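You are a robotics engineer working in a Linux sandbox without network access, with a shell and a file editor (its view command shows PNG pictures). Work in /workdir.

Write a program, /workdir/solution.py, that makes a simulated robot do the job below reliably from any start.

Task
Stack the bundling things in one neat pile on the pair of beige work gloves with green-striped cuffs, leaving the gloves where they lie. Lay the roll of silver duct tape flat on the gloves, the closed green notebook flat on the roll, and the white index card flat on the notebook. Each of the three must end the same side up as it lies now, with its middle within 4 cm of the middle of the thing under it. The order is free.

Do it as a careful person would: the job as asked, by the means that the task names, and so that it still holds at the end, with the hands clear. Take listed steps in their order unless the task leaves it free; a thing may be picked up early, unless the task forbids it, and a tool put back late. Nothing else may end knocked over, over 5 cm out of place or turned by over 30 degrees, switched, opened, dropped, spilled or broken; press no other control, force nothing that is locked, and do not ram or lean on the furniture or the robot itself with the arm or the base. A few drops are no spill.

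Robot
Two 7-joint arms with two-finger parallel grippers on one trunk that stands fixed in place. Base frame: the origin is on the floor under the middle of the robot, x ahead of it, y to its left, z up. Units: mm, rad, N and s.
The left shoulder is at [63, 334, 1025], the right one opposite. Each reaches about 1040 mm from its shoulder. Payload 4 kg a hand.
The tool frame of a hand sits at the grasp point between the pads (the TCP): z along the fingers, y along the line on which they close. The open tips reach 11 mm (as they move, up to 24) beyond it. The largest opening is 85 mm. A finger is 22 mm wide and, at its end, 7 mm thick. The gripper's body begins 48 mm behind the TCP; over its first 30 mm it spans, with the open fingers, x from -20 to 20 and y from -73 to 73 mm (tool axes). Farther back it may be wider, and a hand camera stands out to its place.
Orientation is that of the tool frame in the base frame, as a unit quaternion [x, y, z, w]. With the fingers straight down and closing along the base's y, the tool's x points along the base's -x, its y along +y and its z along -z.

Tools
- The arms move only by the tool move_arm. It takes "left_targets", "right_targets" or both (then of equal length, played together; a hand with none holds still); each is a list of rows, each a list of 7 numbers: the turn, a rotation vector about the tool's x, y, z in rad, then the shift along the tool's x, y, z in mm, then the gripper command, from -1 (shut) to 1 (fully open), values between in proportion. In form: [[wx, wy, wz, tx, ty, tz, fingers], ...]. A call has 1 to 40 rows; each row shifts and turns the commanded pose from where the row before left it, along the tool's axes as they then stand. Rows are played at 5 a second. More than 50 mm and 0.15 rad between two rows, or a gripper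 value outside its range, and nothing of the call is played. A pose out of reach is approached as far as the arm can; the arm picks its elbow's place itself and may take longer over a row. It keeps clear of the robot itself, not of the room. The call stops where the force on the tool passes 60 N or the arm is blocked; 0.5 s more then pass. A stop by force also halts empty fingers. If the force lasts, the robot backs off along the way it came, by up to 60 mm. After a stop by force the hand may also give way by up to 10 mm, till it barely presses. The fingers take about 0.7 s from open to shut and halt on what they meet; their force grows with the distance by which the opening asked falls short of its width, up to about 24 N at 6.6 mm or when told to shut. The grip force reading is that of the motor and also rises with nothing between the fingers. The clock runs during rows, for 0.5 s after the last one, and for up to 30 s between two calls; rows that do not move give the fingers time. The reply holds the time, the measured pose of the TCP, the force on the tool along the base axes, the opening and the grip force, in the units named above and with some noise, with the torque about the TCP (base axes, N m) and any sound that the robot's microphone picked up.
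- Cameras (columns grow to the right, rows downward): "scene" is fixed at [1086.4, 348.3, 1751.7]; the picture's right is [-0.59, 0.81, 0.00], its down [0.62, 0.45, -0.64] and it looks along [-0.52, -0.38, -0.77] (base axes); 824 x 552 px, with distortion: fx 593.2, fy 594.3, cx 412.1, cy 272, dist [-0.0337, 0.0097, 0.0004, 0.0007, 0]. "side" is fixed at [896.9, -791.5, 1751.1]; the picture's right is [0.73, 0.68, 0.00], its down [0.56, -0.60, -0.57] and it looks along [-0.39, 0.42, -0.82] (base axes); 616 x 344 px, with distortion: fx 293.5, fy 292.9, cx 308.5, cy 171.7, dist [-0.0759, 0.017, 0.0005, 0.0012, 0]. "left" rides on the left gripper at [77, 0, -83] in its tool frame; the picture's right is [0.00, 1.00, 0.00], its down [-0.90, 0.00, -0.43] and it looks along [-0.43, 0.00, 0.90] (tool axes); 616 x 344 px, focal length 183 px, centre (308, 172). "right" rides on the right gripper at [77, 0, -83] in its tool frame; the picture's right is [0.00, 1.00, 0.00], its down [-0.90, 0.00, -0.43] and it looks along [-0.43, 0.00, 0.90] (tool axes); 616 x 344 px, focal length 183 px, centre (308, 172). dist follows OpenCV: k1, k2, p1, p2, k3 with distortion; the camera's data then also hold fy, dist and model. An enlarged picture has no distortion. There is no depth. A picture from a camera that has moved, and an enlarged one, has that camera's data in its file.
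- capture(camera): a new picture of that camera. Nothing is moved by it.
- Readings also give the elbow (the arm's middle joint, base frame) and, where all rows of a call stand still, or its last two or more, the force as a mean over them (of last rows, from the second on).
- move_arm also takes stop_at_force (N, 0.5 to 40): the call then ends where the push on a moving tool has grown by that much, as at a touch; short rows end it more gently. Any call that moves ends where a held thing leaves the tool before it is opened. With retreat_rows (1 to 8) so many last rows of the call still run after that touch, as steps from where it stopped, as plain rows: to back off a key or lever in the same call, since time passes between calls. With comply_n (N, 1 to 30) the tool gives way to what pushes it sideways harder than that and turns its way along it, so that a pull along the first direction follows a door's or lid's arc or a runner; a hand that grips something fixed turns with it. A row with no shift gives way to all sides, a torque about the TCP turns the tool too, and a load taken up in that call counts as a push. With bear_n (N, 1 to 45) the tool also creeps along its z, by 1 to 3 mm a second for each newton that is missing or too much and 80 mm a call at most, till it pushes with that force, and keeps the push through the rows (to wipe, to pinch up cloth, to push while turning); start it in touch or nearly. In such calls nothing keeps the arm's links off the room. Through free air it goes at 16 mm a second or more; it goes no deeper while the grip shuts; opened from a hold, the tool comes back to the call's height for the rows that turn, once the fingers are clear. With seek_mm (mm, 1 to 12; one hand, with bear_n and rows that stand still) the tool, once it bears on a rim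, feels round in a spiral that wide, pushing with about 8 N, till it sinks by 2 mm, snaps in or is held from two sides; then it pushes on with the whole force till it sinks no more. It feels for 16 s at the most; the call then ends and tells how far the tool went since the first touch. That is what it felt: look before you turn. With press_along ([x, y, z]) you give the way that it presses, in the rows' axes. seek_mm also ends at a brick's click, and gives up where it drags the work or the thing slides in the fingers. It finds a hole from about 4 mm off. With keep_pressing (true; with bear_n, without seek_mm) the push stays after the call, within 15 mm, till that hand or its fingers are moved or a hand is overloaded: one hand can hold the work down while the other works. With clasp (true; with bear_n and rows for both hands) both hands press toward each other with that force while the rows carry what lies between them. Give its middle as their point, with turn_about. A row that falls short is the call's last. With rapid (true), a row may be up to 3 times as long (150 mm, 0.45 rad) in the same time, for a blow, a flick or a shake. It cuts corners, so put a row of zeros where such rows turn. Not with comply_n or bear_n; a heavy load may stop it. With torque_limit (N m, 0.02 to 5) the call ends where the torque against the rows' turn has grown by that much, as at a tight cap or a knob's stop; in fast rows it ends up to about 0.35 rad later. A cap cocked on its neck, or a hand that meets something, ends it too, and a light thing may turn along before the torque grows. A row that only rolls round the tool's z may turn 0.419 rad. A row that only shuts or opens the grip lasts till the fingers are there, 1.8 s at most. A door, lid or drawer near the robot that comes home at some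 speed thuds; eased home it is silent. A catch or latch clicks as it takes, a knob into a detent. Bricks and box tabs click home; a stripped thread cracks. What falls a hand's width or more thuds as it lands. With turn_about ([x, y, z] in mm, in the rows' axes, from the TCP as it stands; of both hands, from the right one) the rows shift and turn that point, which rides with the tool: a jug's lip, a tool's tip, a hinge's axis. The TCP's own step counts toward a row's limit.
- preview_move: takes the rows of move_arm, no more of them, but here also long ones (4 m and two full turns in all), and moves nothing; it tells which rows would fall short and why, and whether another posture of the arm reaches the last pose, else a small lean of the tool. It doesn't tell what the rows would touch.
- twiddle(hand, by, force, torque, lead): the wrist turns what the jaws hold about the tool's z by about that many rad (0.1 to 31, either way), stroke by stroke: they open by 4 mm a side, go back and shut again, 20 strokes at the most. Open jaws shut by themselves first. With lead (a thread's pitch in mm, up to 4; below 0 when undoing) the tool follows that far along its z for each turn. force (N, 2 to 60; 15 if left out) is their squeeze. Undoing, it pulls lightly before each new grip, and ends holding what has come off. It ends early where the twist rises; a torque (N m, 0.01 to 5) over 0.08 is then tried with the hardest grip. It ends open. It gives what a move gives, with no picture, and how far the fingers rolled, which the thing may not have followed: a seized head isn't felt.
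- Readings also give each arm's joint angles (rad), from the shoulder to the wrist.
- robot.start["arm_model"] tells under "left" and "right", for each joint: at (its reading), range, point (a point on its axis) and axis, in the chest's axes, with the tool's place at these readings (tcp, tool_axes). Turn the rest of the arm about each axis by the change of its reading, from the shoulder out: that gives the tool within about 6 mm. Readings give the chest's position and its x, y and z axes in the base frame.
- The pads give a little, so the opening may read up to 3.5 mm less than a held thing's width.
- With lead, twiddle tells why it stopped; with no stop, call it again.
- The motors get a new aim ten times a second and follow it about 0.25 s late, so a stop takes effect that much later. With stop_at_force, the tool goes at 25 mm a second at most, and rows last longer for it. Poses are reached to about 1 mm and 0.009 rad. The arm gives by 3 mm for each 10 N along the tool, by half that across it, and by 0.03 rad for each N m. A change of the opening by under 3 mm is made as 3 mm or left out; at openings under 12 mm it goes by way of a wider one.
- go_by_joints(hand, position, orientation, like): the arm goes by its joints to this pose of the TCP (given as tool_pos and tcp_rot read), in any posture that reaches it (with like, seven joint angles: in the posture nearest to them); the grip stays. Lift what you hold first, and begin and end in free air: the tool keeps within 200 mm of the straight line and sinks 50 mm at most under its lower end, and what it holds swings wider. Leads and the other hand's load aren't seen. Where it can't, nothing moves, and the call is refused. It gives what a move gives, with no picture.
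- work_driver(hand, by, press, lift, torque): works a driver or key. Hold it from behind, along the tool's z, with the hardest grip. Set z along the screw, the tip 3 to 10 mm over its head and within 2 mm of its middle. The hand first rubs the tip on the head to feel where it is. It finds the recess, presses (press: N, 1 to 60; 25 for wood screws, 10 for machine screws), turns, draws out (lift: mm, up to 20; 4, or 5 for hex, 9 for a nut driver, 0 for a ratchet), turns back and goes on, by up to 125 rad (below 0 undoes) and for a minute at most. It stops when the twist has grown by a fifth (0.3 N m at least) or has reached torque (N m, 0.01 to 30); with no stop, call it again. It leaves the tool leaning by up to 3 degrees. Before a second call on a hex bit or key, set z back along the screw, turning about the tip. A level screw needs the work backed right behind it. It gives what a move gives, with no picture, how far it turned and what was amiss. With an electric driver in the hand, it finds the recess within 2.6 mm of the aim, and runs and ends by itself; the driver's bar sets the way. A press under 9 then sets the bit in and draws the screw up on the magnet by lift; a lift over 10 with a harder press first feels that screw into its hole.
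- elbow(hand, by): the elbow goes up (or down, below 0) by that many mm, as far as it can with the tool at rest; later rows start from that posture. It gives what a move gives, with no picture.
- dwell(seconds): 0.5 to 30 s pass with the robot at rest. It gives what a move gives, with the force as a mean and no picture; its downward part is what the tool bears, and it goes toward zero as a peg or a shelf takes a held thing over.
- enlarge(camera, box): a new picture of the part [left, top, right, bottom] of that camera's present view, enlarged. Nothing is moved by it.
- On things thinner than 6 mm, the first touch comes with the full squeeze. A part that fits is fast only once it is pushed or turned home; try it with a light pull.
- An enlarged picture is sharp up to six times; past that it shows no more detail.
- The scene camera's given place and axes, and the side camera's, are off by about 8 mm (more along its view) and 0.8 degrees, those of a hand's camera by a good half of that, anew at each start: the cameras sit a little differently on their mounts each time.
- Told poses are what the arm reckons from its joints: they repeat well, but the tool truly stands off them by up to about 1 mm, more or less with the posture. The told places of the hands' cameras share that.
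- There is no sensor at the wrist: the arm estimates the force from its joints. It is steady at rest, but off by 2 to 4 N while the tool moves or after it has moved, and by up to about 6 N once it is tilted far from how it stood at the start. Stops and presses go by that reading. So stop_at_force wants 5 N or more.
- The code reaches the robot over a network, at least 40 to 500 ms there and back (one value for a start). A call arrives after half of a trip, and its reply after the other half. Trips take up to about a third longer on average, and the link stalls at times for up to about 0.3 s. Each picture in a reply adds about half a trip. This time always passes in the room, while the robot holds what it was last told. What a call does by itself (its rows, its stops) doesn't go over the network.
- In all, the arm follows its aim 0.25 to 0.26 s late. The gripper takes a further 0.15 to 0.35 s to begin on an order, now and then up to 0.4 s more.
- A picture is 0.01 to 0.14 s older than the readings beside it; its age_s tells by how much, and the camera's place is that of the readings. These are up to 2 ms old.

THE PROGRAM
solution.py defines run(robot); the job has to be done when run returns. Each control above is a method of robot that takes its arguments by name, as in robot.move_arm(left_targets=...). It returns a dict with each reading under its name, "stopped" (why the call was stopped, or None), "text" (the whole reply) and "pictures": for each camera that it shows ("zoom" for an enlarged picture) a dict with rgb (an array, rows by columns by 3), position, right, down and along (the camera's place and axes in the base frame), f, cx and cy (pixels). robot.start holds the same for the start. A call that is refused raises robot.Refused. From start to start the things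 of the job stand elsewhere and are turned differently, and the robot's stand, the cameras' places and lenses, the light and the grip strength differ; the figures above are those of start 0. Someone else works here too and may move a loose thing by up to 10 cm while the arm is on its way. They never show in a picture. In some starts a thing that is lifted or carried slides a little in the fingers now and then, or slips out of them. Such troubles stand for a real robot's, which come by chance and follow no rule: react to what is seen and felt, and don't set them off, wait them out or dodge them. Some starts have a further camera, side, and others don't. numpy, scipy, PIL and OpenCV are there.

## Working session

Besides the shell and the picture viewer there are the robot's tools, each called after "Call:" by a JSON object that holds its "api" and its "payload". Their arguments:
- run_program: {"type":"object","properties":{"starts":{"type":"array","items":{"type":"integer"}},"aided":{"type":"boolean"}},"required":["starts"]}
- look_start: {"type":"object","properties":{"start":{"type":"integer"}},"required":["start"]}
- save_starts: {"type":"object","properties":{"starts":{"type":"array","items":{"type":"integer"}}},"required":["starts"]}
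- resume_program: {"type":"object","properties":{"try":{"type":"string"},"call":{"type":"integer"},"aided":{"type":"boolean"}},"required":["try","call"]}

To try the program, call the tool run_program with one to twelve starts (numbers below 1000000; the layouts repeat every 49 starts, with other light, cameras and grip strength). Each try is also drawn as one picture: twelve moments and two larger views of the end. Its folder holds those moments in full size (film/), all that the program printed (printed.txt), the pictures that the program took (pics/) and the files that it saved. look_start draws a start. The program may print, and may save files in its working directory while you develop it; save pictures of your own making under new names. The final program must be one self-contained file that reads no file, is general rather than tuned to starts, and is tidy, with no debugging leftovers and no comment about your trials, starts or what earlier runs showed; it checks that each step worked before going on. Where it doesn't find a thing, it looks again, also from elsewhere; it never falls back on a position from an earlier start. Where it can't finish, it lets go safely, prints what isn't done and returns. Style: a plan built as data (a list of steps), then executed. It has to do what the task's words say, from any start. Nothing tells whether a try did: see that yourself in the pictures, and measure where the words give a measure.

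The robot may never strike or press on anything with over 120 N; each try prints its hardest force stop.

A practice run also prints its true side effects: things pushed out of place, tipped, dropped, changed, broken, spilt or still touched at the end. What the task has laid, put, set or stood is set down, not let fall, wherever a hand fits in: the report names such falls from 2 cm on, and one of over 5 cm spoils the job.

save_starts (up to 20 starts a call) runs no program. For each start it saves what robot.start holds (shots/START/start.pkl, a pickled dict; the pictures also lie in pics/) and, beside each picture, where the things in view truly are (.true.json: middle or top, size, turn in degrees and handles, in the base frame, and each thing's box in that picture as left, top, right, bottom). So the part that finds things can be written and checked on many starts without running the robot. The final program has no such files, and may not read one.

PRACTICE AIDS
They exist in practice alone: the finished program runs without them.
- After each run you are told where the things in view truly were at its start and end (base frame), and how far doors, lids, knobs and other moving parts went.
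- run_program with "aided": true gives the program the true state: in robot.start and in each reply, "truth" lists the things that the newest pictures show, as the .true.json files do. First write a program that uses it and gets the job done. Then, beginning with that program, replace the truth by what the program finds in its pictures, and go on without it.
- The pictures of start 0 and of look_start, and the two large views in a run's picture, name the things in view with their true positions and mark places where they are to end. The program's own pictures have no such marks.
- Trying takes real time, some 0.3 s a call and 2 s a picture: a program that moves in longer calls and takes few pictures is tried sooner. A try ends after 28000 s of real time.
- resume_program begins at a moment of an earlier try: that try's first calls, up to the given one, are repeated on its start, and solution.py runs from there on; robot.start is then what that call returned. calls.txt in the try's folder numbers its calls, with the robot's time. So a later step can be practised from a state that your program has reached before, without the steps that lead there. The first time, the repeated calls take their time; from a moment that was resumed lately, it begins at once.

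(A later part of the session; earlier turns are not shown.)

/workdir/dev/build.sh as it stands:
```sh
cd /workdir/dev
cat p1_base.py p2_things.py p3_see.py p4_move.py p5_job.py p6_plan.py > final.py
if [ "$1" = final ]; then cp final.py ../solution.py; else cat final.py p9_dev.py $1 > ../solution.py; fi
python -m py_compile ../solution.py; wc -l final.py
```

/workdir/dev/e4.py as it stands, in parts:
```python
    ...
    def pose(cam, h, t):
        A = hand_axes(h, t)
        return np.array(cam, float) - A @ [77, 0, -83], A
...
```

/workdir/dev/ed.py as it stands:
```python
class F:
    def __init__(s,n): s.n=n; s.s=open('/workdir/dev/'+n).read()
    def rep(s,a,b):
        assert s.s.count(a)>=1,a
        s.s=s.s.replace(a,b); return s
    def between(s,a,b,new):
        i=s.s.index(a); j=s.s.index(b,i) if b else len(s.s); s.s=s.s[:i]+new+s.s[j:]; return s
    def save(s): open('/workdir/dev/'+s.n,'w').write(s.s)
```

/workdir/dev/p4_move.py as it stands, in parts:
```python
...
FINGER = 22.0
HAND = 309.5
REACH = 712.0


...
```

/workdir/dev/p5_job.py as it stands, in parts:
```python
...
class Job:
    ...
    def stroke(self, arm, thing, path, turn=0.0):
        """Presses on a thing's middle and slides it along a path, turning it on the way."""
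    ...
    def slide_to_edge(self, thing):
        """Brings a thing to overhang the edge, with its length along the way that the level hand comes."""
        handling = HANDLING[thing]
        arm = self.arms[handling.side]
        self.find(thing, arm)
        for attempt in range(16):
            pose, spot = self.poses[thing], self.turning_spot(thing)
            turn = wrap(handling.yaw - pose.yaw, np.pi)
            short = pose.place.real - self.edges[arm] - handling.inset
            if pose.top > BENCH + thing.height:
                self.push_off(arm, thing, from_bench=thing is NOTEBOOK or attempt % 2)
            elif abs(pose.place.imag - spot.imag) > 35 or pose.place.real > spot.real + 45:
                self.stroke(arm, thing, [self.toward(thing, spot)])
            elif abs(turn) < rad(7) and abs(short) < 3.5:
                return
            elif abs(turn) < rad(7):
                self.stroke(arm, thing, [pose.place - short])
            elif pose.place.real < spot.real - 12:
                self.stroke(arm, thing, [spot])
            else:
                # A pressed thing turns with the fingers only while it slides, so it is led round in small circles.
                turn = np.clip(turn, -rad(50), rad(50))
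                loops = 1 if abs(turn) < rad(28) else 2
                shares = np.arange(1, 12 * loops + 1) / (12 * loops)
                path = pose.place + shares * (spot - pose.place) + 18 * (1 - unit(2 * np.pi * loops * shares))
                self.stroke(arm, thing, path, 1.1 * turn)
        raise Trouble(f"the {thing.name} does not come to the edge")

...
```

```bash
cd /workdir/runs; for d in 030_start14 030_start27 030_start23; do echo $d; grep -E "push_off" $d/log.txt | grep -E "^SEE" | cut -c1-130 | head -14; done; echo; grep -E -A150 "RECOVER test drop" 030_start14/log.txt | grep -E "^SEE|rub|RECOVER" | sed -e 's/ elb=.*q=\[[^]]*\]//' | cut -c1-130 | head -40 | grep -v "rub" | tail -24
```

```text
030_start14
SEE#177 notebook find<push_off<slide_to (657,-318) 23d top=733 fit=0.93 e=(-1,-0,0) z=720-733 t=0  
SEE#355 card find<push_off<slide_to (633,124) -17d top=722 fit=0.98 e=(-1,1,-0) z=720-722 t=0  
030_start27
SEE#203 notebook find<push_off<slide_to (644,-33) 47d top=754 fit=0.81 e=(-1,-1,-1) z=720-766 t=9 LEAN 
SEE#209 notebook find<push_off<slide_to (659,-97) 39d top=733 fit=0.69 e=(-2,-0,0) z=720-759 t=10  
030_start23
SEE#163 notebook find<push_off<slide_to (778,-216) 47d top=753 fit=0.77 e=(-2,-1,0) z=720-761 t=8 LEAN 
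SEE#169 notebook find<push_off<slide_to (810,-307) 37d top=733 fit=0.78 e=(-1,0,-1) z=720-733 t=0  
SEE#275 card find<push_off<slide_to (679,160) -32d top=735 fit=0.92 e=(0,1,0) z=718-755 t=14 LEAN 
SEE#281 card find<push_off<slide_to (708,219) -43d top=722 fit=0.96 e=(1,1,0) z=720-722 t=0  

SEE#180 notebook still_there<stroke<sli (656,-318) 22d top=733 fit=0.90 e=(-2,-0,-1) z=720-733 t=0  
SEE#183 notebook still_there<stroke<sli (618,-378) 22d top=733 fit=0.98 e=(-2,-0,0) z=720-733 t=0  
SEE#186 notebook still_there<stroke<sli (619,-378) 22d top=733 fit=0.99 e=(-1,-0,0) z=720-733 t=0  
SEE#190 notebook still_there<stroke<sli (594,-386) 32d top=733 fit=1.00 e=(-2,-1,0) z=720-733 t=0  
SEE#193 notebook still_there<stroke<sli (593,-386) 31d top=733 fit=0.99 e=(-3,-1,-1) z=720-733 t=0  
SEE#196 notebook still_there<stroke<sli (583,-384) 32d top=733 fit=1.01 e=(-2,-0,0) z=720-733 t=0  
SEE#199 notebook still_there<stroke<sli (582,-384) 31d top=733 fit=1.01 e=(-3,-0,-1) z=720-733 t=0  
SEE#202 notebook still_there<stroke<sli (583,-384) 32d top=733 fit=1.00 e=(-1,-0,0) z=720-733 t=0  
SEE#205 notebook still_there<stroke<sli (582,-384) 31d top=733 fit=1.00 e=(-2,-0,-1) z=720-733 t=0  
SEE#208 notebook still_there<stroke<sli (583,-384) 32d top=733 fit=0.99 e=(-1,0,0) z=720-733 t=0  
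SEE#211 notebook still_there<stroke<sli (582,-384) 31d top=733 fit=0.99 e=(-2,0,-1) z=720-733 t=0  
SEE#214 notebook still_there<stroke<sli (583,-385) 32d top=733 fit=1.00 e=(-2,-1,0) z=720-733 t=0  
SEE#217 notebook still_there<stroke<sli (583,-384) 31d top=733 fit=0.99 e=(-2,0,-1) z=720-733 t=0  
SEE#220 notebook still_there<stroke<sli (583,-384) 32d top=733 fit=1.01 e=(-2,-0,0) z=720-733 t=0  
SEE#223 notebook still_there<stroke<sli (582,-384) 31d top=733 fit=0.99 e=(-3,-0,-1) z=720-733 t=0  
SEE#226 notebook still_there<stroke<sli (583,-385) 32d top=733 fit=1.00 e=(-2,-1,0) z=720-733 t=0  
SEE#229 notebook still_there<stroke<sli (582,-384) 31d top=733 fit=1.00 e=(-3,0,-1) z=720-733 t=0  
SEE#232 notebook still_there<stroke<sli (584,-384) 32d top=733 fit=1.00 e=(-1,-0,0) z=720-733 t=0  
SEE#235 notebook still_there<stroke<sli (582,-384) 31d top=733 fit=1.00 e=(-3,-0,-1) z=720-733 t=0  
SEE#238 notebook still_there<stroke<sli (583,-384) 32d top=733 fit=1.00 e=(-2,-0,0) z=720-733 t=0  
SEE#241 notebook still_there<stroke<sli (583,-384) 31d top=733 fit=1.00 e=(-2,-0,-1) z=720-733 t=0  
SEE#244 notebook still_there<stroke<sli (584,-385) 32d top=733 fit=1.00 e=(-1,-1,0) z=720-733 t=0  
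SEE#247 notebook still_there<stroke<sli (583,-385) 31d top=733 fit=0.98 e=(-2,-1,-1) z=720-733 t=0  
SEE#250 notebook still_there<stroke<sli (583,-385) 32d top=733 fit=1.00 e=(-1,-1,0) z=720-733 t=0  
```

```bash
cd /workdir/runs; grep EDGES 030_start14/log.txt | cut -c1-80; grep -E -A9 "^SEE#196" 030_start14/log.txt | sed -e 's/ elb=.*q=\[[^]]*\]//' | cut -c1-130; grep -E -A9 "^SEE#205" 030_start14/log.txt | sed -e 's/ elb=.*q=\[[^]]*\]//' | cut -c1-130; for d in 013* 014* 027* 028* 029* 030*; do echo -n "$d:$(grep -c 'rub<stroke' $d/log.txt) "; done
```

```text
EDGES [np.float64(537.814601532425), np.float64(538.1267140733858)] [array([ 1. 
SEE#196 notebook still_there<stroke<sli (583,-384) 32d top=733 fit=1.01 e=(-2,-0,0) z=720-733 t=0  
#197 369s r move<descend<stroke<slide_to_edge p=[ 583.4 -384.   781.2] z=[  -0.6   -0.4 -100. ] F=[-0.9 -0.3 -1.2] o=85.2 
#198 372s r feel<stroke<slide_to_edge p=[ 583.1 -384.3  743.8] z=[  -0.6   -0.2 -100. ] F=[-0.3 -0.2 -0.3] o=85.2 STOP stopped in 
SEE#199 notebook still_there<stroke<sli (582,-384) 31d top=733 fit=1.01 e=(-3,-0,-1) z=720-733 t=0  
#200 374s r rub<stroke<slide_to_edge p=[ 583.4 -384.1  743.5] z=[   0.6    0.  -100. ] F=[1.4 0.7 7.9] o=85.6 
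#201 375s r move<stroke<slide_to_edge p=[ 580.1 -384.1  787.7] z=[   0.8   -0.  -100. ] F=[-1.3 -0.5  0. ] o=85.2 
SEE#202 notebook still_there<stroke<sli (583,-384) 32d top=733 fit=1.00 e=(-1,-0,0) z=720-733 t=0  
#203 376s r move<descend<stroke<slide_to_edge p=[ 583.5 -384.1  780.2] z=[  -0.2   -0.6 -100. ] F=[-0.2 -0.3 -0.2] o=85.2 
#204 379s r feel<stroke<slide_to_edge p=[ 583.4 -383.9  743.6] z=[  -0.    -0.4 -100. ] F=[-0.1 -1.4  0.9] o=85.2 STOP stopped in 
SEE#205 notebook still_there<stroke<sli (582,-384) 31d top=733 fit=1.00 e=(-2,-0,-1) z=720-733 t=0  
SEE#205 notebook still_there<stroke<sli (582,-384) 31d top=733 fit=1.00 e=(-2,-0,-1) z=720-733 t=0  
#206 381s r rub<stroke<slide_to_edge p=[ 583.4 -383.9  743.3] z=[  -0.     0.2 -100. ] F=[1.4 0.6 8.7] o=85.6 
#207 382s r move<stroke<slide_to_edge p=[ 580.  -384.6  787.3] z=[  -0.     0.2 -100. ] F=[-0.3 -0.5 -0.7] o=85.2 
SEE#208 notebook still_there<stroke<sli (583,-384) 32d top=733 fit=0.99 e=(-1,0,0) z=720-733 t=0  
#209 383s r move<descend<stroke<slide_to_edge p=[ 583.7 -383.8  780.6] z=[  -1.    -0.2 -100. ] F=[-0.8 -0.4 -0.6] o=85.2 
#210 386s r feel<stroke<slide_to_edge p=[ 583.8 -383.9  743.7] z=[  -0.8    0.  -100. ] F=[-0.5 -0.9  0.3] o=85.2 STOP stopped in 
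SEE#211 notebook still_there<stroke<sli (582,-384) 31d top=733 fit=0.99 e=(-2,0,-1) z=720-733 t=0  
#212 388s r rub<stroke<slide_to_edge p=[ 584.  -383.7  743.6] z=[   1.   -0. -100.] F=[ 2.  -1.  10.2] o=85.6 
#213 389s r move<stroke<slide_to_edge p=[ 580.2 -383.9  786.8] z=[   0.6   -0.  -100. ] F=[ 0.3 -1.  -0.6] o=85.2 
SEE#214 notebook still_there<stroke<sli (583,-385) 32d top=733 fit=1.00 e=(-2,-1,0) z=720-733 t=0  
013_start12:0 013_start13:0 013_start14:0 013_start15:0 013_start16:0 013_start17:0 013_start18:0 013_start19:0 013_start20:0 013_start21:0 013_start22:0 013_start8:0 014_start102:0 014_start106:0 014_start4:0 014_start53:0 014_start57:0 014_start8:0 027_start0:10 027_start14:9 027_start27:25 028_start14:13 028_start23:9 028_start27:14 028_start39:17 029_start14:15 029_start23:12 029_start27:23 030_start14:33 030_start23:24 030_start27:32 
```

```bash
cd /workdir/dev; python - <<'E'
from ed import F
F('p5_job.py').rep("self.stroke(arm, thing, [pose.place - short])","self.stroke(arm, thing, [pose.place - short - np.sign(short) * GIVE])").save()
F('p4_move.py').rep("HAND = 309.5\n","HAND = 309.5\nGIVE = 3.0\n").save()
E
sh build.sh
```

```text
1064 final.py
```

Call:
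{"api": "run_program", "payload": {"starts": [1,3,6,7,9,17,34,38], "aided": true}}

```text
start 1: the program ran to its end; ended at 323 s after 160 calls; force stops 0; side effects: none; picture: runs/031_start1/film.png
truly, at the start (base frame, mm): duct tape middle [896.0, -181.0, 744.0], turned -177.0 degrees; work gloves middle [786.0, -2.0, 733.0], turned 164.0 degrees; notebook middle [592.0, -263.0, 726.0], turned -47.0 degrees; bundle card middle [758.0, 186.0, 721.0], turned -164.0 degrees; red carton top front flap middle [894.0, 400.0, 920.0], turned to -52.1 degrees (shut 90.0, open 0.0)
truly, at the end (base frame, mm): duct tape middle [792.0, 1.0, 770.0], turned -168.0 degrees; work gloves middle [786.0, -2.0, 733.0], turned 164.0 degrees; notebook middle [791.0, 3.0, 801.0], turned -40.0 degrees; bundle card middle [785.0, 11.0, 808.0], turned 143.0 degrees
truly, parts that move: red carton top front flap turns from 90 (shut) to 0 (open) degrees: -52.1 at the start, -52.1 to -52.1 on the way, -52.1 at the end; green-marked carton top front flap turns from 90 (shut) to 0 (open) degrees: -1 at the start, -1 to -1 on the way, -1 at the end; red carton top right flap turns from 90 (shut) to 0 (open) degrees: 50.2 at the start, 50.2 to 50.2 on the way, 50.2 at the end; red carton tape length turns from 0 (shut) to 165 (open) degrees: -0.1 at the start, -0.1 to -0.1 on the way, -0.1 at the end; red carton top left flap turns from 90 (shut) to 0 (open) degrees: 27 at the start, 27 to 27 on the way, 27 at the end; small carton top front flap turns from 90 (shut) to 0 (open) degrees: 48 at the start, 48 to 48 on the way, 48 at the end; plain carton top front flap turns from 90 (shut) to 0 (open) degrees: 2 at the start, 2 to 2 on the way, 2 at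 the end; small carton top left flap turns from 90 (shut) to 0 (open) degrees: -12 at the start, -12 to -12 on the way, -12 at the end
Done: the tape, the notebook and the card lie on the gloves.

start 3: the program ran to its end; ended at 420 s after 189 calls; force stops 0; side effects: none; picture: runs/031_start3/film.png
truly, at the start (base frame, mm): duct tape middle [680.0, -282.0, 744.0], turned -11.0 degrees; work gloves middle [571.0, -53.0, 733.0], turned 91.0 degrees; notebook middle [619.0, -570.0, 726.0], turned 44.0 degrees; bundle card middle [763.0, 278.0, 721.0], turned 101.0 degrees
truly, at the end (base frame, mm): duct tape middle [575.0, -53.0, 770.0], turned 13.0 degrees; work gloves middle [571.0, -53.0, 733.0], turned 91.0 degrees; notebook middle [578.0, -55.0, 801.0], turned 140.0 degrees; bundle card middle [574.0, -46.0, 808.0], turned 140.0 degrees
truly, parts that move: red carton top front flap turns from 90 (shut) to 0 (open) degrees: -52.1 at the start, -52.1 to -52.1 on the way, -52.1 at the end; green-marked carton top front flap turns from 90 (shut) to 0 (open) degrees: -1 at the start, -1 to -1 on the way, -1 at the end; red carton top right flap turns from 90 (shut) to 0 (open) degrees: 50.2 at the start, 50.2 to 50.2 on the way, 50.2 at the end; red carton tape length turns from 0 (shut) to 165 (open) degrees: -0.1 at the start, -0.1 to -0.1 on the way, -0.1 at the end; red carton top left flap turns from 90 (shut) to 0 (open) degrees: 27 at the start, 27 to 27 on the way, 27 at the end; small carton top front flap turns from 90 (shut) to 0 (open) degrees: 48 at the start, 48 to 48 on the way, 48 at the end; plain carton top front flap turns from 90 (shut) to 0 (open) degrees: 2 at the start, 2 to 2 on the way, 2 at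 the end; small carton top left flap turns from 90 (shut) to 0 (open) degrees: -12 at the start, -12 to -12 on the way, -12 at the end
Done: the tape, the notebook and the card lie on the gloves.

start 6: the program ran to its end; ended at 379 s after 166 calls; force stops 0; side effects: none; picture: runs/031_start6/film.png
truly, at the start (base frame, mm): duct tape middle [826.0, -369.0, 744.0], turned 12.0 degrees; work gloves middle [750.0, -130.0, 733.0], turned -154.0 degrees; notebook middle [644.0, -517.0, 726.0], turned 171.0 degrees; bundle card middle [593.0, 516.0, 721.0], turned -98.0 degrees
truly, at the end (base frame, mm): duct tape middle [747.0, -138.0, 770.0], turned 32.0 degrees; work gloves middle [750.0, -130.0, 733.0], turned -154.0 degrees; notebook middle [750.0, -140.0, 801.0], turned 140.0 degrees; bundle card middle [743.0, -129.0, 808.0], turned -39.0 degrees
truly, parts that move: red carton top front flap turns from 90 (shut) to 0 (open) degrees: -52.1 at the start, -52.1 to -52.1 on the way, -52.1 at the end; green-marked carton top front flap turns from 90 (shut) to 0 (open) degrees: -1 at the start, -1 to -1 on the way, -1 at the end; red carton top right flap turns from 90 (shut) to 0 (open) degrees: 50.2 at the start, 50.2 to 50.2 on the way, 50.2 at the end; red carton tape length turns from 0 (shut) to 165 (open) degrees: -0.1 at the start, -0.1 to -0.1 on the way, -0.1 at the end; red carton bottom front flap turns from 90 (shut) to 0 (open) degrees: 89.9 at the start, 89.9 to 89.9 on the way, 89.9 at the end; red carton top left flap turns from 90 (shut) to 0 (open) degrees: 27 at the start, 27 to 27 on the way, 27 at the end; small carton top front flap turns from 90 (shut) to 0 (open) degrees: 48 at the start, 48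 to 48 on the way, 48 at the end; plain carton top front flap turns from 90 (shut) to 0 (open) degrees: 2 at the start, 2 to 2 on the way, 2 at the end
Done: the tape, the notebook and the card lie on the gloves.

start 7: the program ran to its end; ended at 360 s after 179 calls; force stops 0; side effects: none; picture: runs/031_start7/film.png
truly, at the start (base frame, mm): duct tape middle [741.0, -407.0, 744.0], turned -14.0 degrees; work gloves middle [588.0, -70.0, 733.0], turned 53.0 degrees; notebook middle [581.0, -663.0, 726.0], turned -17.0 degrees; bundle card middle [652.0, 140.0, 721.0], turned 24.0 degrees
truly, at the end (base frame, mm): duct tape middle [593.0, -64.0, 770.0], turned 19.0 degrees; work gloves middle [588.0, -70.0, 733.0], turned 53.0 degrees; notebook middle [591.0, -63.0, 801.0], turned -39.0 degrees; bundle card middle [592.0, -58.0, 808.0], turned -40.0 degrees
truly, parts that move: red carton top front flap turns from 90 (shut) to 0 (open) degrees: -52.1 at the start, -52.1 to -52.1 on the way, -52.1 at the end; green-marked carton top front flap turns from 90 (shut) to 0 (open) degrees: -1 at the start, -1 to -1 on the way, -1 at the end; red carton top right flap turns from 90 (shut) to 0 (open) degrees: 50.2 at the start, 50.2 to 50.2 on the way, 50.2 at the end; red carton top left flap turns from 90 (shut) to 0 (open) degrees: 27 at the start, 27 to 27 on the way, 27 at the end; red carton bottom front flap turns from 90 (shut) to 0 (open) degrees: 89.9 at the start, 89.9 to 89.9 on the way, 89.9 at the end; foil-lined carton top front flap turns from 90 (shut) to 0 (open) degrees: -35 at the start, -35 to -35 on the way, -35 at the end; green-marked carton tape length turns from 0 (shut) to 165 (open) degrees: -90.2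 at the start, -90.2 to -90.2 on the way, -90.2 at the end; green-marked carton top left flap turns from 90 (shut) to 0 (open) degrees: 3 at the start, 3 to 3 on the way, 3 at the end
Done: the tape, the notebook and the card lie on the gloves.

start 9: the program ran to its end; ended at 434 s after 180 calls; force stops 0; side effects: gloves was pushed out of place; picture: runs/031_start9/film.png
truly, at the start (base frame, mm): duct tape middle [737.0, -491.0, 744.0], turned 148.0 degrees; work gloves middle [784.0, 126.0, 733.0], turned -9.0 degrees; notebook middle [560.0, -433.0, 726.0], turned 82.0 degrees; bundle card middle [556.0, 409.0, 721.0], turned 70.0 degrees
truly, at the end (base frame, mm): duct tape middle [781.0, 234.0, 770.0], turned -156.0 degrees; work gloves middle [781.0, 240.0, 733.0], turned -2.0 degrees; notebook middle [784.0, 233.0, 801.0], turned 140.0 degrees; bundle card middle [779.0, 239.0, 808.0], turned 140.0 degrees
truly, parts that move: red carton top front flap turns from 90 (shut) to 0 (open) degrees: -52.1 at the start, -52.1 to -52.1 on the way, -52.1 at the end; green-marked carton top front flap turns from 90 (shut) to 0 (open) degrees: -1 at the start, -1 to -1 on the way, -1 at the end; foil-lined carton top front flap turns from 90 (shut) to 0 (open) degrees: -35 at the start, -35 to -35 on the way, -35 at the end; red carton top right flap turns from 90 (shut) to 0 (open) degrees: 50.2 at the start, 50.2 to 50.2 on the way, 50.2 at the end; green-marked carton tape length turns from 0 (shut) to 165 (open) degrees: -90.2 at the start, -90.2 to -90.2 on the way, -90.2 at the end; red carton tape length turns from 0 (shut) to 165 (open) degrees: -0.1 at the start, -0.1 to -0.1 on the way, -0.1 at the end; red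 carton top left flap turns from 90 (shut) to 0 (open) degrees: 27 at the start, 27 to 27 on the way, 27 at the end; small carton top front flap turns from 90 (shut) to 0 (open) degrees: 48 at the start, 48 to 48 on the way, 48 at the end
Trouble in 'lay the tape on the gloves': the right hand did not get there: stopped in row 40 (right hand): the held thing left the tool; the commanded pose is now the measured one
Done: the tape, the notebook and the card lie on the gloves.

start 17: the program ran to its end; ended at 321 s after 171 calls; force stops 0; side effects: none; picture: runs/031_start17/film.png
truly, at the start (base frame, mm): duct tape middle [908.0, -215.0, 744.0], turned -106.0 degrees; work gloves middle [603.0, -59.0, 733.0], turned 93.0 degrees; notebook middle [610.0, -322.0, 726.0], turned 82.0 degrees; bundle card middle [861.0, 432.0, 721.0], turned -22.0 degrees
truly, at the end (base frame, mm): duct tape middle [608.0, -55.0, 770.0], turned -86.0 degrees; work gloves middle [603.0, -59.0, 733.0], turned 93.0 degrees; notebook middle [611.0, -57.0, 801.0], turned 140.0 degrees; bundle card middle [603.0, -44.0, 808.0], turned -41.0 degrees
truly, parts that move: red carton top front flap turns from 90 (shut) to 0 (open) degrees: -52.1 at the start, -52.1 to -52.1 on the way, -52.1 at the end; green-marked carton top front flap turns from 90 (shut) to 0 (open) degrees: -1 at the start, -1 to -1 on the way, -1 at the end; foil-lined carton top front flap turns from 90 (shut) to 0 (open) degrees: -35 at the start, -35 to -35 on the way, -35 at the end; red carton tape length turns from 0 (shut) to 165 (open) degrees: -0.1 at the start, -0.1 to -0.1 on the way, -0.1 at the end; small carton top front flap turns from 90 (shut) to 0 (open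) degrees: 48 at the start, 48 to 48 on the way, 48 at the end; red carton top right flap turns from 90 (shut) to 0 (open) degrees: 50.2 at the start, 50.2 to 50.2 on the way, 50.2 at the end; green-marked carton tape length turns from 0 (shut) to 165 (open) degrees: -90.2 at the start, -90.2 to -90.2 on the way, -90.2 at the end; red carton top left flap turns from 90 (shut) to 0 (open) degrees: 27 at the start, 27 to 27 on the way, 27 at the end
Done: the tape, the notebook and the card lie on the gloves.

start 34: the program ran to its end; ended at 337 s after 180 calls; force stops 0; side effects: none; picture: runs/031_start34/film.png
truly, at the start (base frame, mm): duct tape middle [855.0, -243.0, 744.0], turned -128.0 degrees; work gloves middle [616.0, -267.0, 733.0], turned 177.0 degrees; notebook middle [575.0, -699.0, 726.0], turned 42.0 degrees; bundle card middle [548.0, 443.0, 721.0], turned 138.0 degrees
truly, at the end (base frame, mm): duct tape middle [621.0, -264.0, 770.0], turned -126.0 degrees; work gloves middle [616.0, -267.0, 733.0], turned 177.0 degrees; notebook middle [625.0, -269.0, 801.0], turned 140.0 degrees; bundle card middle [614.0, -258.0, 808.0], turned 140.0 degrees
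truly, parts that move: red carton top front flap turns from 90 (shut) to 0 (open) degrees: -52.1 at the start, -52.1 to -52.1 on the way, -52.1 at the end; green-marked carton top front flap turns from 90 (shut) to 0 (open) degrees: -1 at the start, -1 to -1 on the way, -1 at the end; red carton top right flap turns from 90 (shut) to 0 (open) degrees: 50.2 at the start, 50.2 to 50.2 on the way, 50.2 at the end; red carton tape length turns from 0 (shut) to 165 (open) degrees: -0.1 at the start, -0.1 to -0.1 on the way, -0.1 at the end; red carton bottom front flap turns from 90 (shut) to 0 (open) degrees: 89.9 at the start, 89.9 to 89.9 on the way, 89.9 at the end; red carton top left flap turns from 90 (shut) to 0 (open) degrees: 27 at the start, 27 to 27 on the way, 27 at the end; small carton top front flap turns from 90 (shut) to 0 (open) degrees: 48 at the start, 48 to 48 on the way, 48 at the end; plain carton top front flap turns from 90 (shut) to 0 (open) degrees: 2 at the start, 2 to 2 on the way, 2 at the end
Done: the tape, the notebook and the card lie on the gloves.

start 38: the program ran to its end; ended at 406 s after 184 calls; force stops 0; side effects: none; picture: runs/031_start38/film.png
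truly, at the start (base frame, mm): duct tape middle [876.0, -411.0, 744.0], turned -133.0 degrees; work gloves middle [611.0, -209.0, 733.0], turned 81.0 degrees; notebook middle [621.0, -566.0, 726.0], turned 120.0 degrees; bundle card middle [806.0, 514.0, 721.0], turned 70.0 degrees; ball of twine middle [940.0, -630.0, 755.0], turned -90.0 degrees
truly, at the end (base frame, mm): duct tape middle [619.0, -205.0, 770.0], turned -109.0 degrees; work gloves middle [611.0, -209.0, 733.0], turned 81.0 degrees; notebook middle [623.0, -206.0, 801.0], turned 140.0 degrees; bundle card middle [613.0, -194.0, 808.0], turned 139.0 degrees
truly, parts that move: red carton top front flap turns from 90 (shut) to 0 (open) degrees: -52.1 at the start, -52.1 to -52.1 on the way, -52.1 at the end; green-marked carton top front flap turns from 90 (shut) to 0 (open) degrees: -1 at the start, -1 to -1 on the way, -1 at the end; red carton tape length turns from 0 (shut) to 165 (open) degrees: -0.1 at the start, -0.1 to -0.1 on the way, -0.1 at the end; small carton top front flap turns from 90 (shut) to 0 (open) degrees: 48 at the start, 48 to 48 on the way, 48 at the end; small carton tape length turns from 0 (shut) to 165 (open) degrees: -90.1 at the start, -90.1 to -90.1 on the way, -90.1 at the end; red carton top left flap turns from 90 (shut) to 0 (open) degrees: 27 at the start, 27 to 27 on the way, 27 at the end; red carton bottom front flap turns from 90 (shut) to 0 (open) degrees: 89.9 at the start, 89.9 to 89.9 on the way, 89.9 at the end; red carton far side panel turns from 0 (shut) to 88 (open) degrees: 0 at the start, 0 to 0 on the way, 0 at the end
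Done: the tape, the notebook and the card lie on the gloves.
```

```bash
cd /workdir/runs; grep -E -B14 -A32 "RECOVER the right" 031_start9/log.txt | sed -e 's/ elb=.*q=\[[^]]*\]//' | cut -c1-175
```

```text
SEE#50 tape find<lay_tape (738,-492) 2d top=768 fit=0.99 e=(1,-1,-1) z=720-768 t=0  
#51 122s r move<park<look_at<find<lay_tape p=[ 386.2 -499.  1044.2] z=[ 35.   -0.1 -93.7] F=[ 2.  -1.4  1. ] o=85.2 
#52 126s l move<look_at<find<lay_tape p=[ 680.9  154.4 1018.8] z=[ 22.5  -5.8 -97.3] F=[-0.5 -0.8  0.3] o=84.8 
SEE#53 gloves find<lay_tape (783,124) -11d top=738 fit=0.74 e=(-1,-2,-2) z=720-746 t=0  
#54 130s l move<park<look_at<find<lay_tape p=[ 385.4  501.2 1042.2] z=[ 35.4  -1.1 -93.5] F=[ 0.4 -1.2  0.2] o=84.8 
#55 133s r move<look_at<find<lay_tape p=[ 664.2 -474.7 1056.8] z=[ 12.9  -3.  -99.1] F=[1.  0.5 1. ] o=85.2 
SEE#56 tape find<lay_tape (738,-492) 2d top=768 fit=0.96 e=(1,-1,-1) z=720-768 t=0  
#57 138s r move<descend<grip_tape<lay_tape p=[ 718.9 -438.3  811. ] z=[ 45.4 -11.2 -88.4] F=[0.2 0.3 1.2] o=48.4 
SEE#58 tape still_there<grip_tape< (739,-492) -2d top=768 fit=1.02 e=(2,-1,-0) z=720-768 t=0  
#59 140s r move<grip_tape<lay_tape p=[ 725.1 -440.   803.9] z=[ 45.9 -10.3 -88.2] F=[-0.7 -0.3  1.4] o=48.4 
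#60 143s r feel<grip_tape<lay_tape p=[ 748.9 -445.1  754.3] z=[ 45.9 -10.4 -88.3] F=[ 1.7 -1.1  2.3] o=48.4 
#61 145s r fingers<take_hold<grip_tape<lay_tape p=[ 748.9 -445.2  755. ] z=[ 45.9 -10.4 -88.3] F=[ 0.5 -1.9  3.1] o=22.3 
#62 147s r move<carry<lay_tape p=[ 749.5 -445.4  794.7] z=[ 46.1 -10.3 -88.2] F=[ 1.   0.5 -0.7] o=22.3 
#63 157s r move<carry<lay_tape p=[755.2 149.6 793.7] z=[ 39.7  24.5 -88.5] F=[ 1.5 -0.9  2. ] o=0.0 STOP stopped in row 40 (right hand): the held thing left the tool; the comm
RECOVER the right hand did not get there: stopped in row 40 (right hand): the held thing left the tool; the commanded pose is now the measured one
#64 159s r fingers<release<recover<_recover p=[755.  149.9 794.1] z=[ 39.7  24.3 -88.5] F=[ 1.5 -0.7  2. ] o=48.0 
#65 161s r move<release<recover<_recover p=[731.1 135.4 846.6] z=[ 39.7  24.3 -88.5] F=[ 1.  -0.6  0.8] o=48.0 
#66 162s r move<rise<park<recover<_recover p=[731.3 134.8 880.6] z=[ 39.7  24.3 -88.5] F=[ 0.7 -1.   1.5] o=48.0 
#67 167s r move<park<recover<_recover p=[ 384.1 -500.  1044.2] z=[ 34.8   0.6 -93.7] F=[ 1.1 -0.1  0.8] o=84.8 
#68 170s r swing<park<recover<_recover p=[ 386.  -500.3 1045.9] z=[ 34.7  -0.1 -93.8] F=[-0.1 -0.6  1.6] o=84.8 
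#69 173s l move<look_at<find<lay_tape p=[ 676.5  141.9 1086.5] z=[ 23.2  -6.9 -97. ] F=[-0.2 -0.9  1. ] o=84.8 
SEE#70 tape find<lay_tape (776,113) -2d top=768 fit=1.02 e=(-1,2,-2) z=720-768 t=0  
#71 176s l move<look_at<find<lay_tape p=[ 680.4  154.2 1018.3] z=[ 23.   -7.3 -97. ] F=[ 0.5 -0.7 -0.5] o=84.8 
SEE#72 gloves find<lay_tape (778,237) -3d top=738 fit=0.71 e=(-3,-3,-1) z=720-746 t=0  
#73 178s l move<look_at<find<lay_tape p=[ 675.3  144.4 1049.7] z=[ 22.3  -6.4 -97.3] F=[ 0.  -1.2  0. ] o=84.8 
SEE#74 tape find<lay_tape (776,113) -2d top=768 fit=1.03 e=(-1,2,-2) z=720-768 t=0  
#75 182s l move<descend<grip_tape<lay_tape p=[753.4  69.8 819.6] z=[ 13.2  -4.5 -99. ] F=[ 0.6 -1.3  1. ] o=48.0 
SEE#76 tape still_there<grip_tape< (775,112) 0d top=768 fit=0.99 e=(-2,1,-0) z=720-768 t=0  
#77 184s l move<grip_tape<lay_tape p=[753.9  69.1 809.9] z=[ 13.3  -4.4 -99. ] F=[ 0.3 -0.7  1.8] o=48.0 
#78 187s l feel<grip_tape<lay_tape p=[761.7  67.1 755. ] z=[ 13.3  -4.4 -99. ] F=[-0.5  0.5  0.3] o=48.0 
#79 189s l fingers<take_hold<grip_tape<lay_tape p=[761.7  67.2 755.1] z=[ 13.2  -4.6 -99. ] F=[-1.   0.4  0.4] o=21.1 
#80 191s l move<carry<lay_tape p=[761.3  67.1 795.3] z=[ 13.5  -4.  -99. ] F=[-0.2  0.5 -2.4] o=21.1 
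#81 194s l move<carry<lay_tape p=[771.9 190.  794.9] z=[ 13.5  -1.7 -99.1] F=[ 1.2 -1.1 -1.7] o=21.1 
#82 197s l feel<lay_tape p=[771.9 189.2 781.4] z=[ 13.5  -1.7 -99.1] F=[ 0.1  0.8 -0.2] o=21.1 STOP stopped in row 10 (left hand): the force on the tool changed by as much as 
#83 199s l fingers<release<lay_tape p=[771.9 189.2 781.3] z=[ 13.5  -1.7 -99.1] F=[0.1 0.5 1.2] o=44.9 
#84 201s l move<release<lay_tape p=[763.4 189.9 841.1] z=[ 13.7  -1.9 -99. ] F=[ 0.4 -0.5  0.3] o=44.9 
#85 202s l move<rise<look_at<find<lay_tape p=[759.5 190.2 879.8] z=[ 13.7  -1.9 -99. ] F=[ 0.1 -1.6  0.1] o=44.9 
#86 205s l move<look_at<find<lay_tape p=[ 689.   248.7 1092.2] z=[ 17.8  -2.  -98.4] F=[ 0.4 -0.7  0.7] o=84.8 
SEE#87 tape find<lay_tape (780,236) 2d top=794 fit=0.99 e=(-1,2,-2) z=746-794 t=0  
#88 207s l move<look_at<find<lay_tape p=[ 690.   248.8 1022.9] z=[ 17.4  -2.8 -98.4] F=[0.5 0.5 0.9] o=84.8 
SEE#89 gloves find<lay_tape (777,236) -3d top=738 fit=0.68 e=(-4,-4,-1) z=720-746 t=0  
#90 211s l move<park<look_at<find p=[ 384.6  499.7 1044.9] z=[ 34.8   0.4 -93.7] F=[0.5 0.4 0.6] o=84.8 
#91 213s r move<look_at<find p=[ 486.9 -414.6 1020. ] z=[ 12.7  -3.2 -99.1] F=[ 1.4 -0.8  1. ] o=84.8 
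SEE#92 notebook find (562,-430) -9d top=733 fit=0.98 e=(1,-0,-1) z=720-733 t=0  
#93 215s r move<look_at<find<slide_to_edge p=[ 487.5 -416.9 1021.2] z=[ 12.8  -2.  -99.2] F=[ 2.2 -0.5  1. ] o=84.8 
SEE#94 notebook find<slide_to_edge (562,-430) -9d top=733 fit=0.96 e=(1,-0,-1) z=720-733 t=0  
#95 219s r move<descend<stroke<slide_to_edge p=[ 562.3 -429.6  780.3] z=[   0.1    0.4 -100. ] F=[0.1 0.1 1.6] o=84.8 
```

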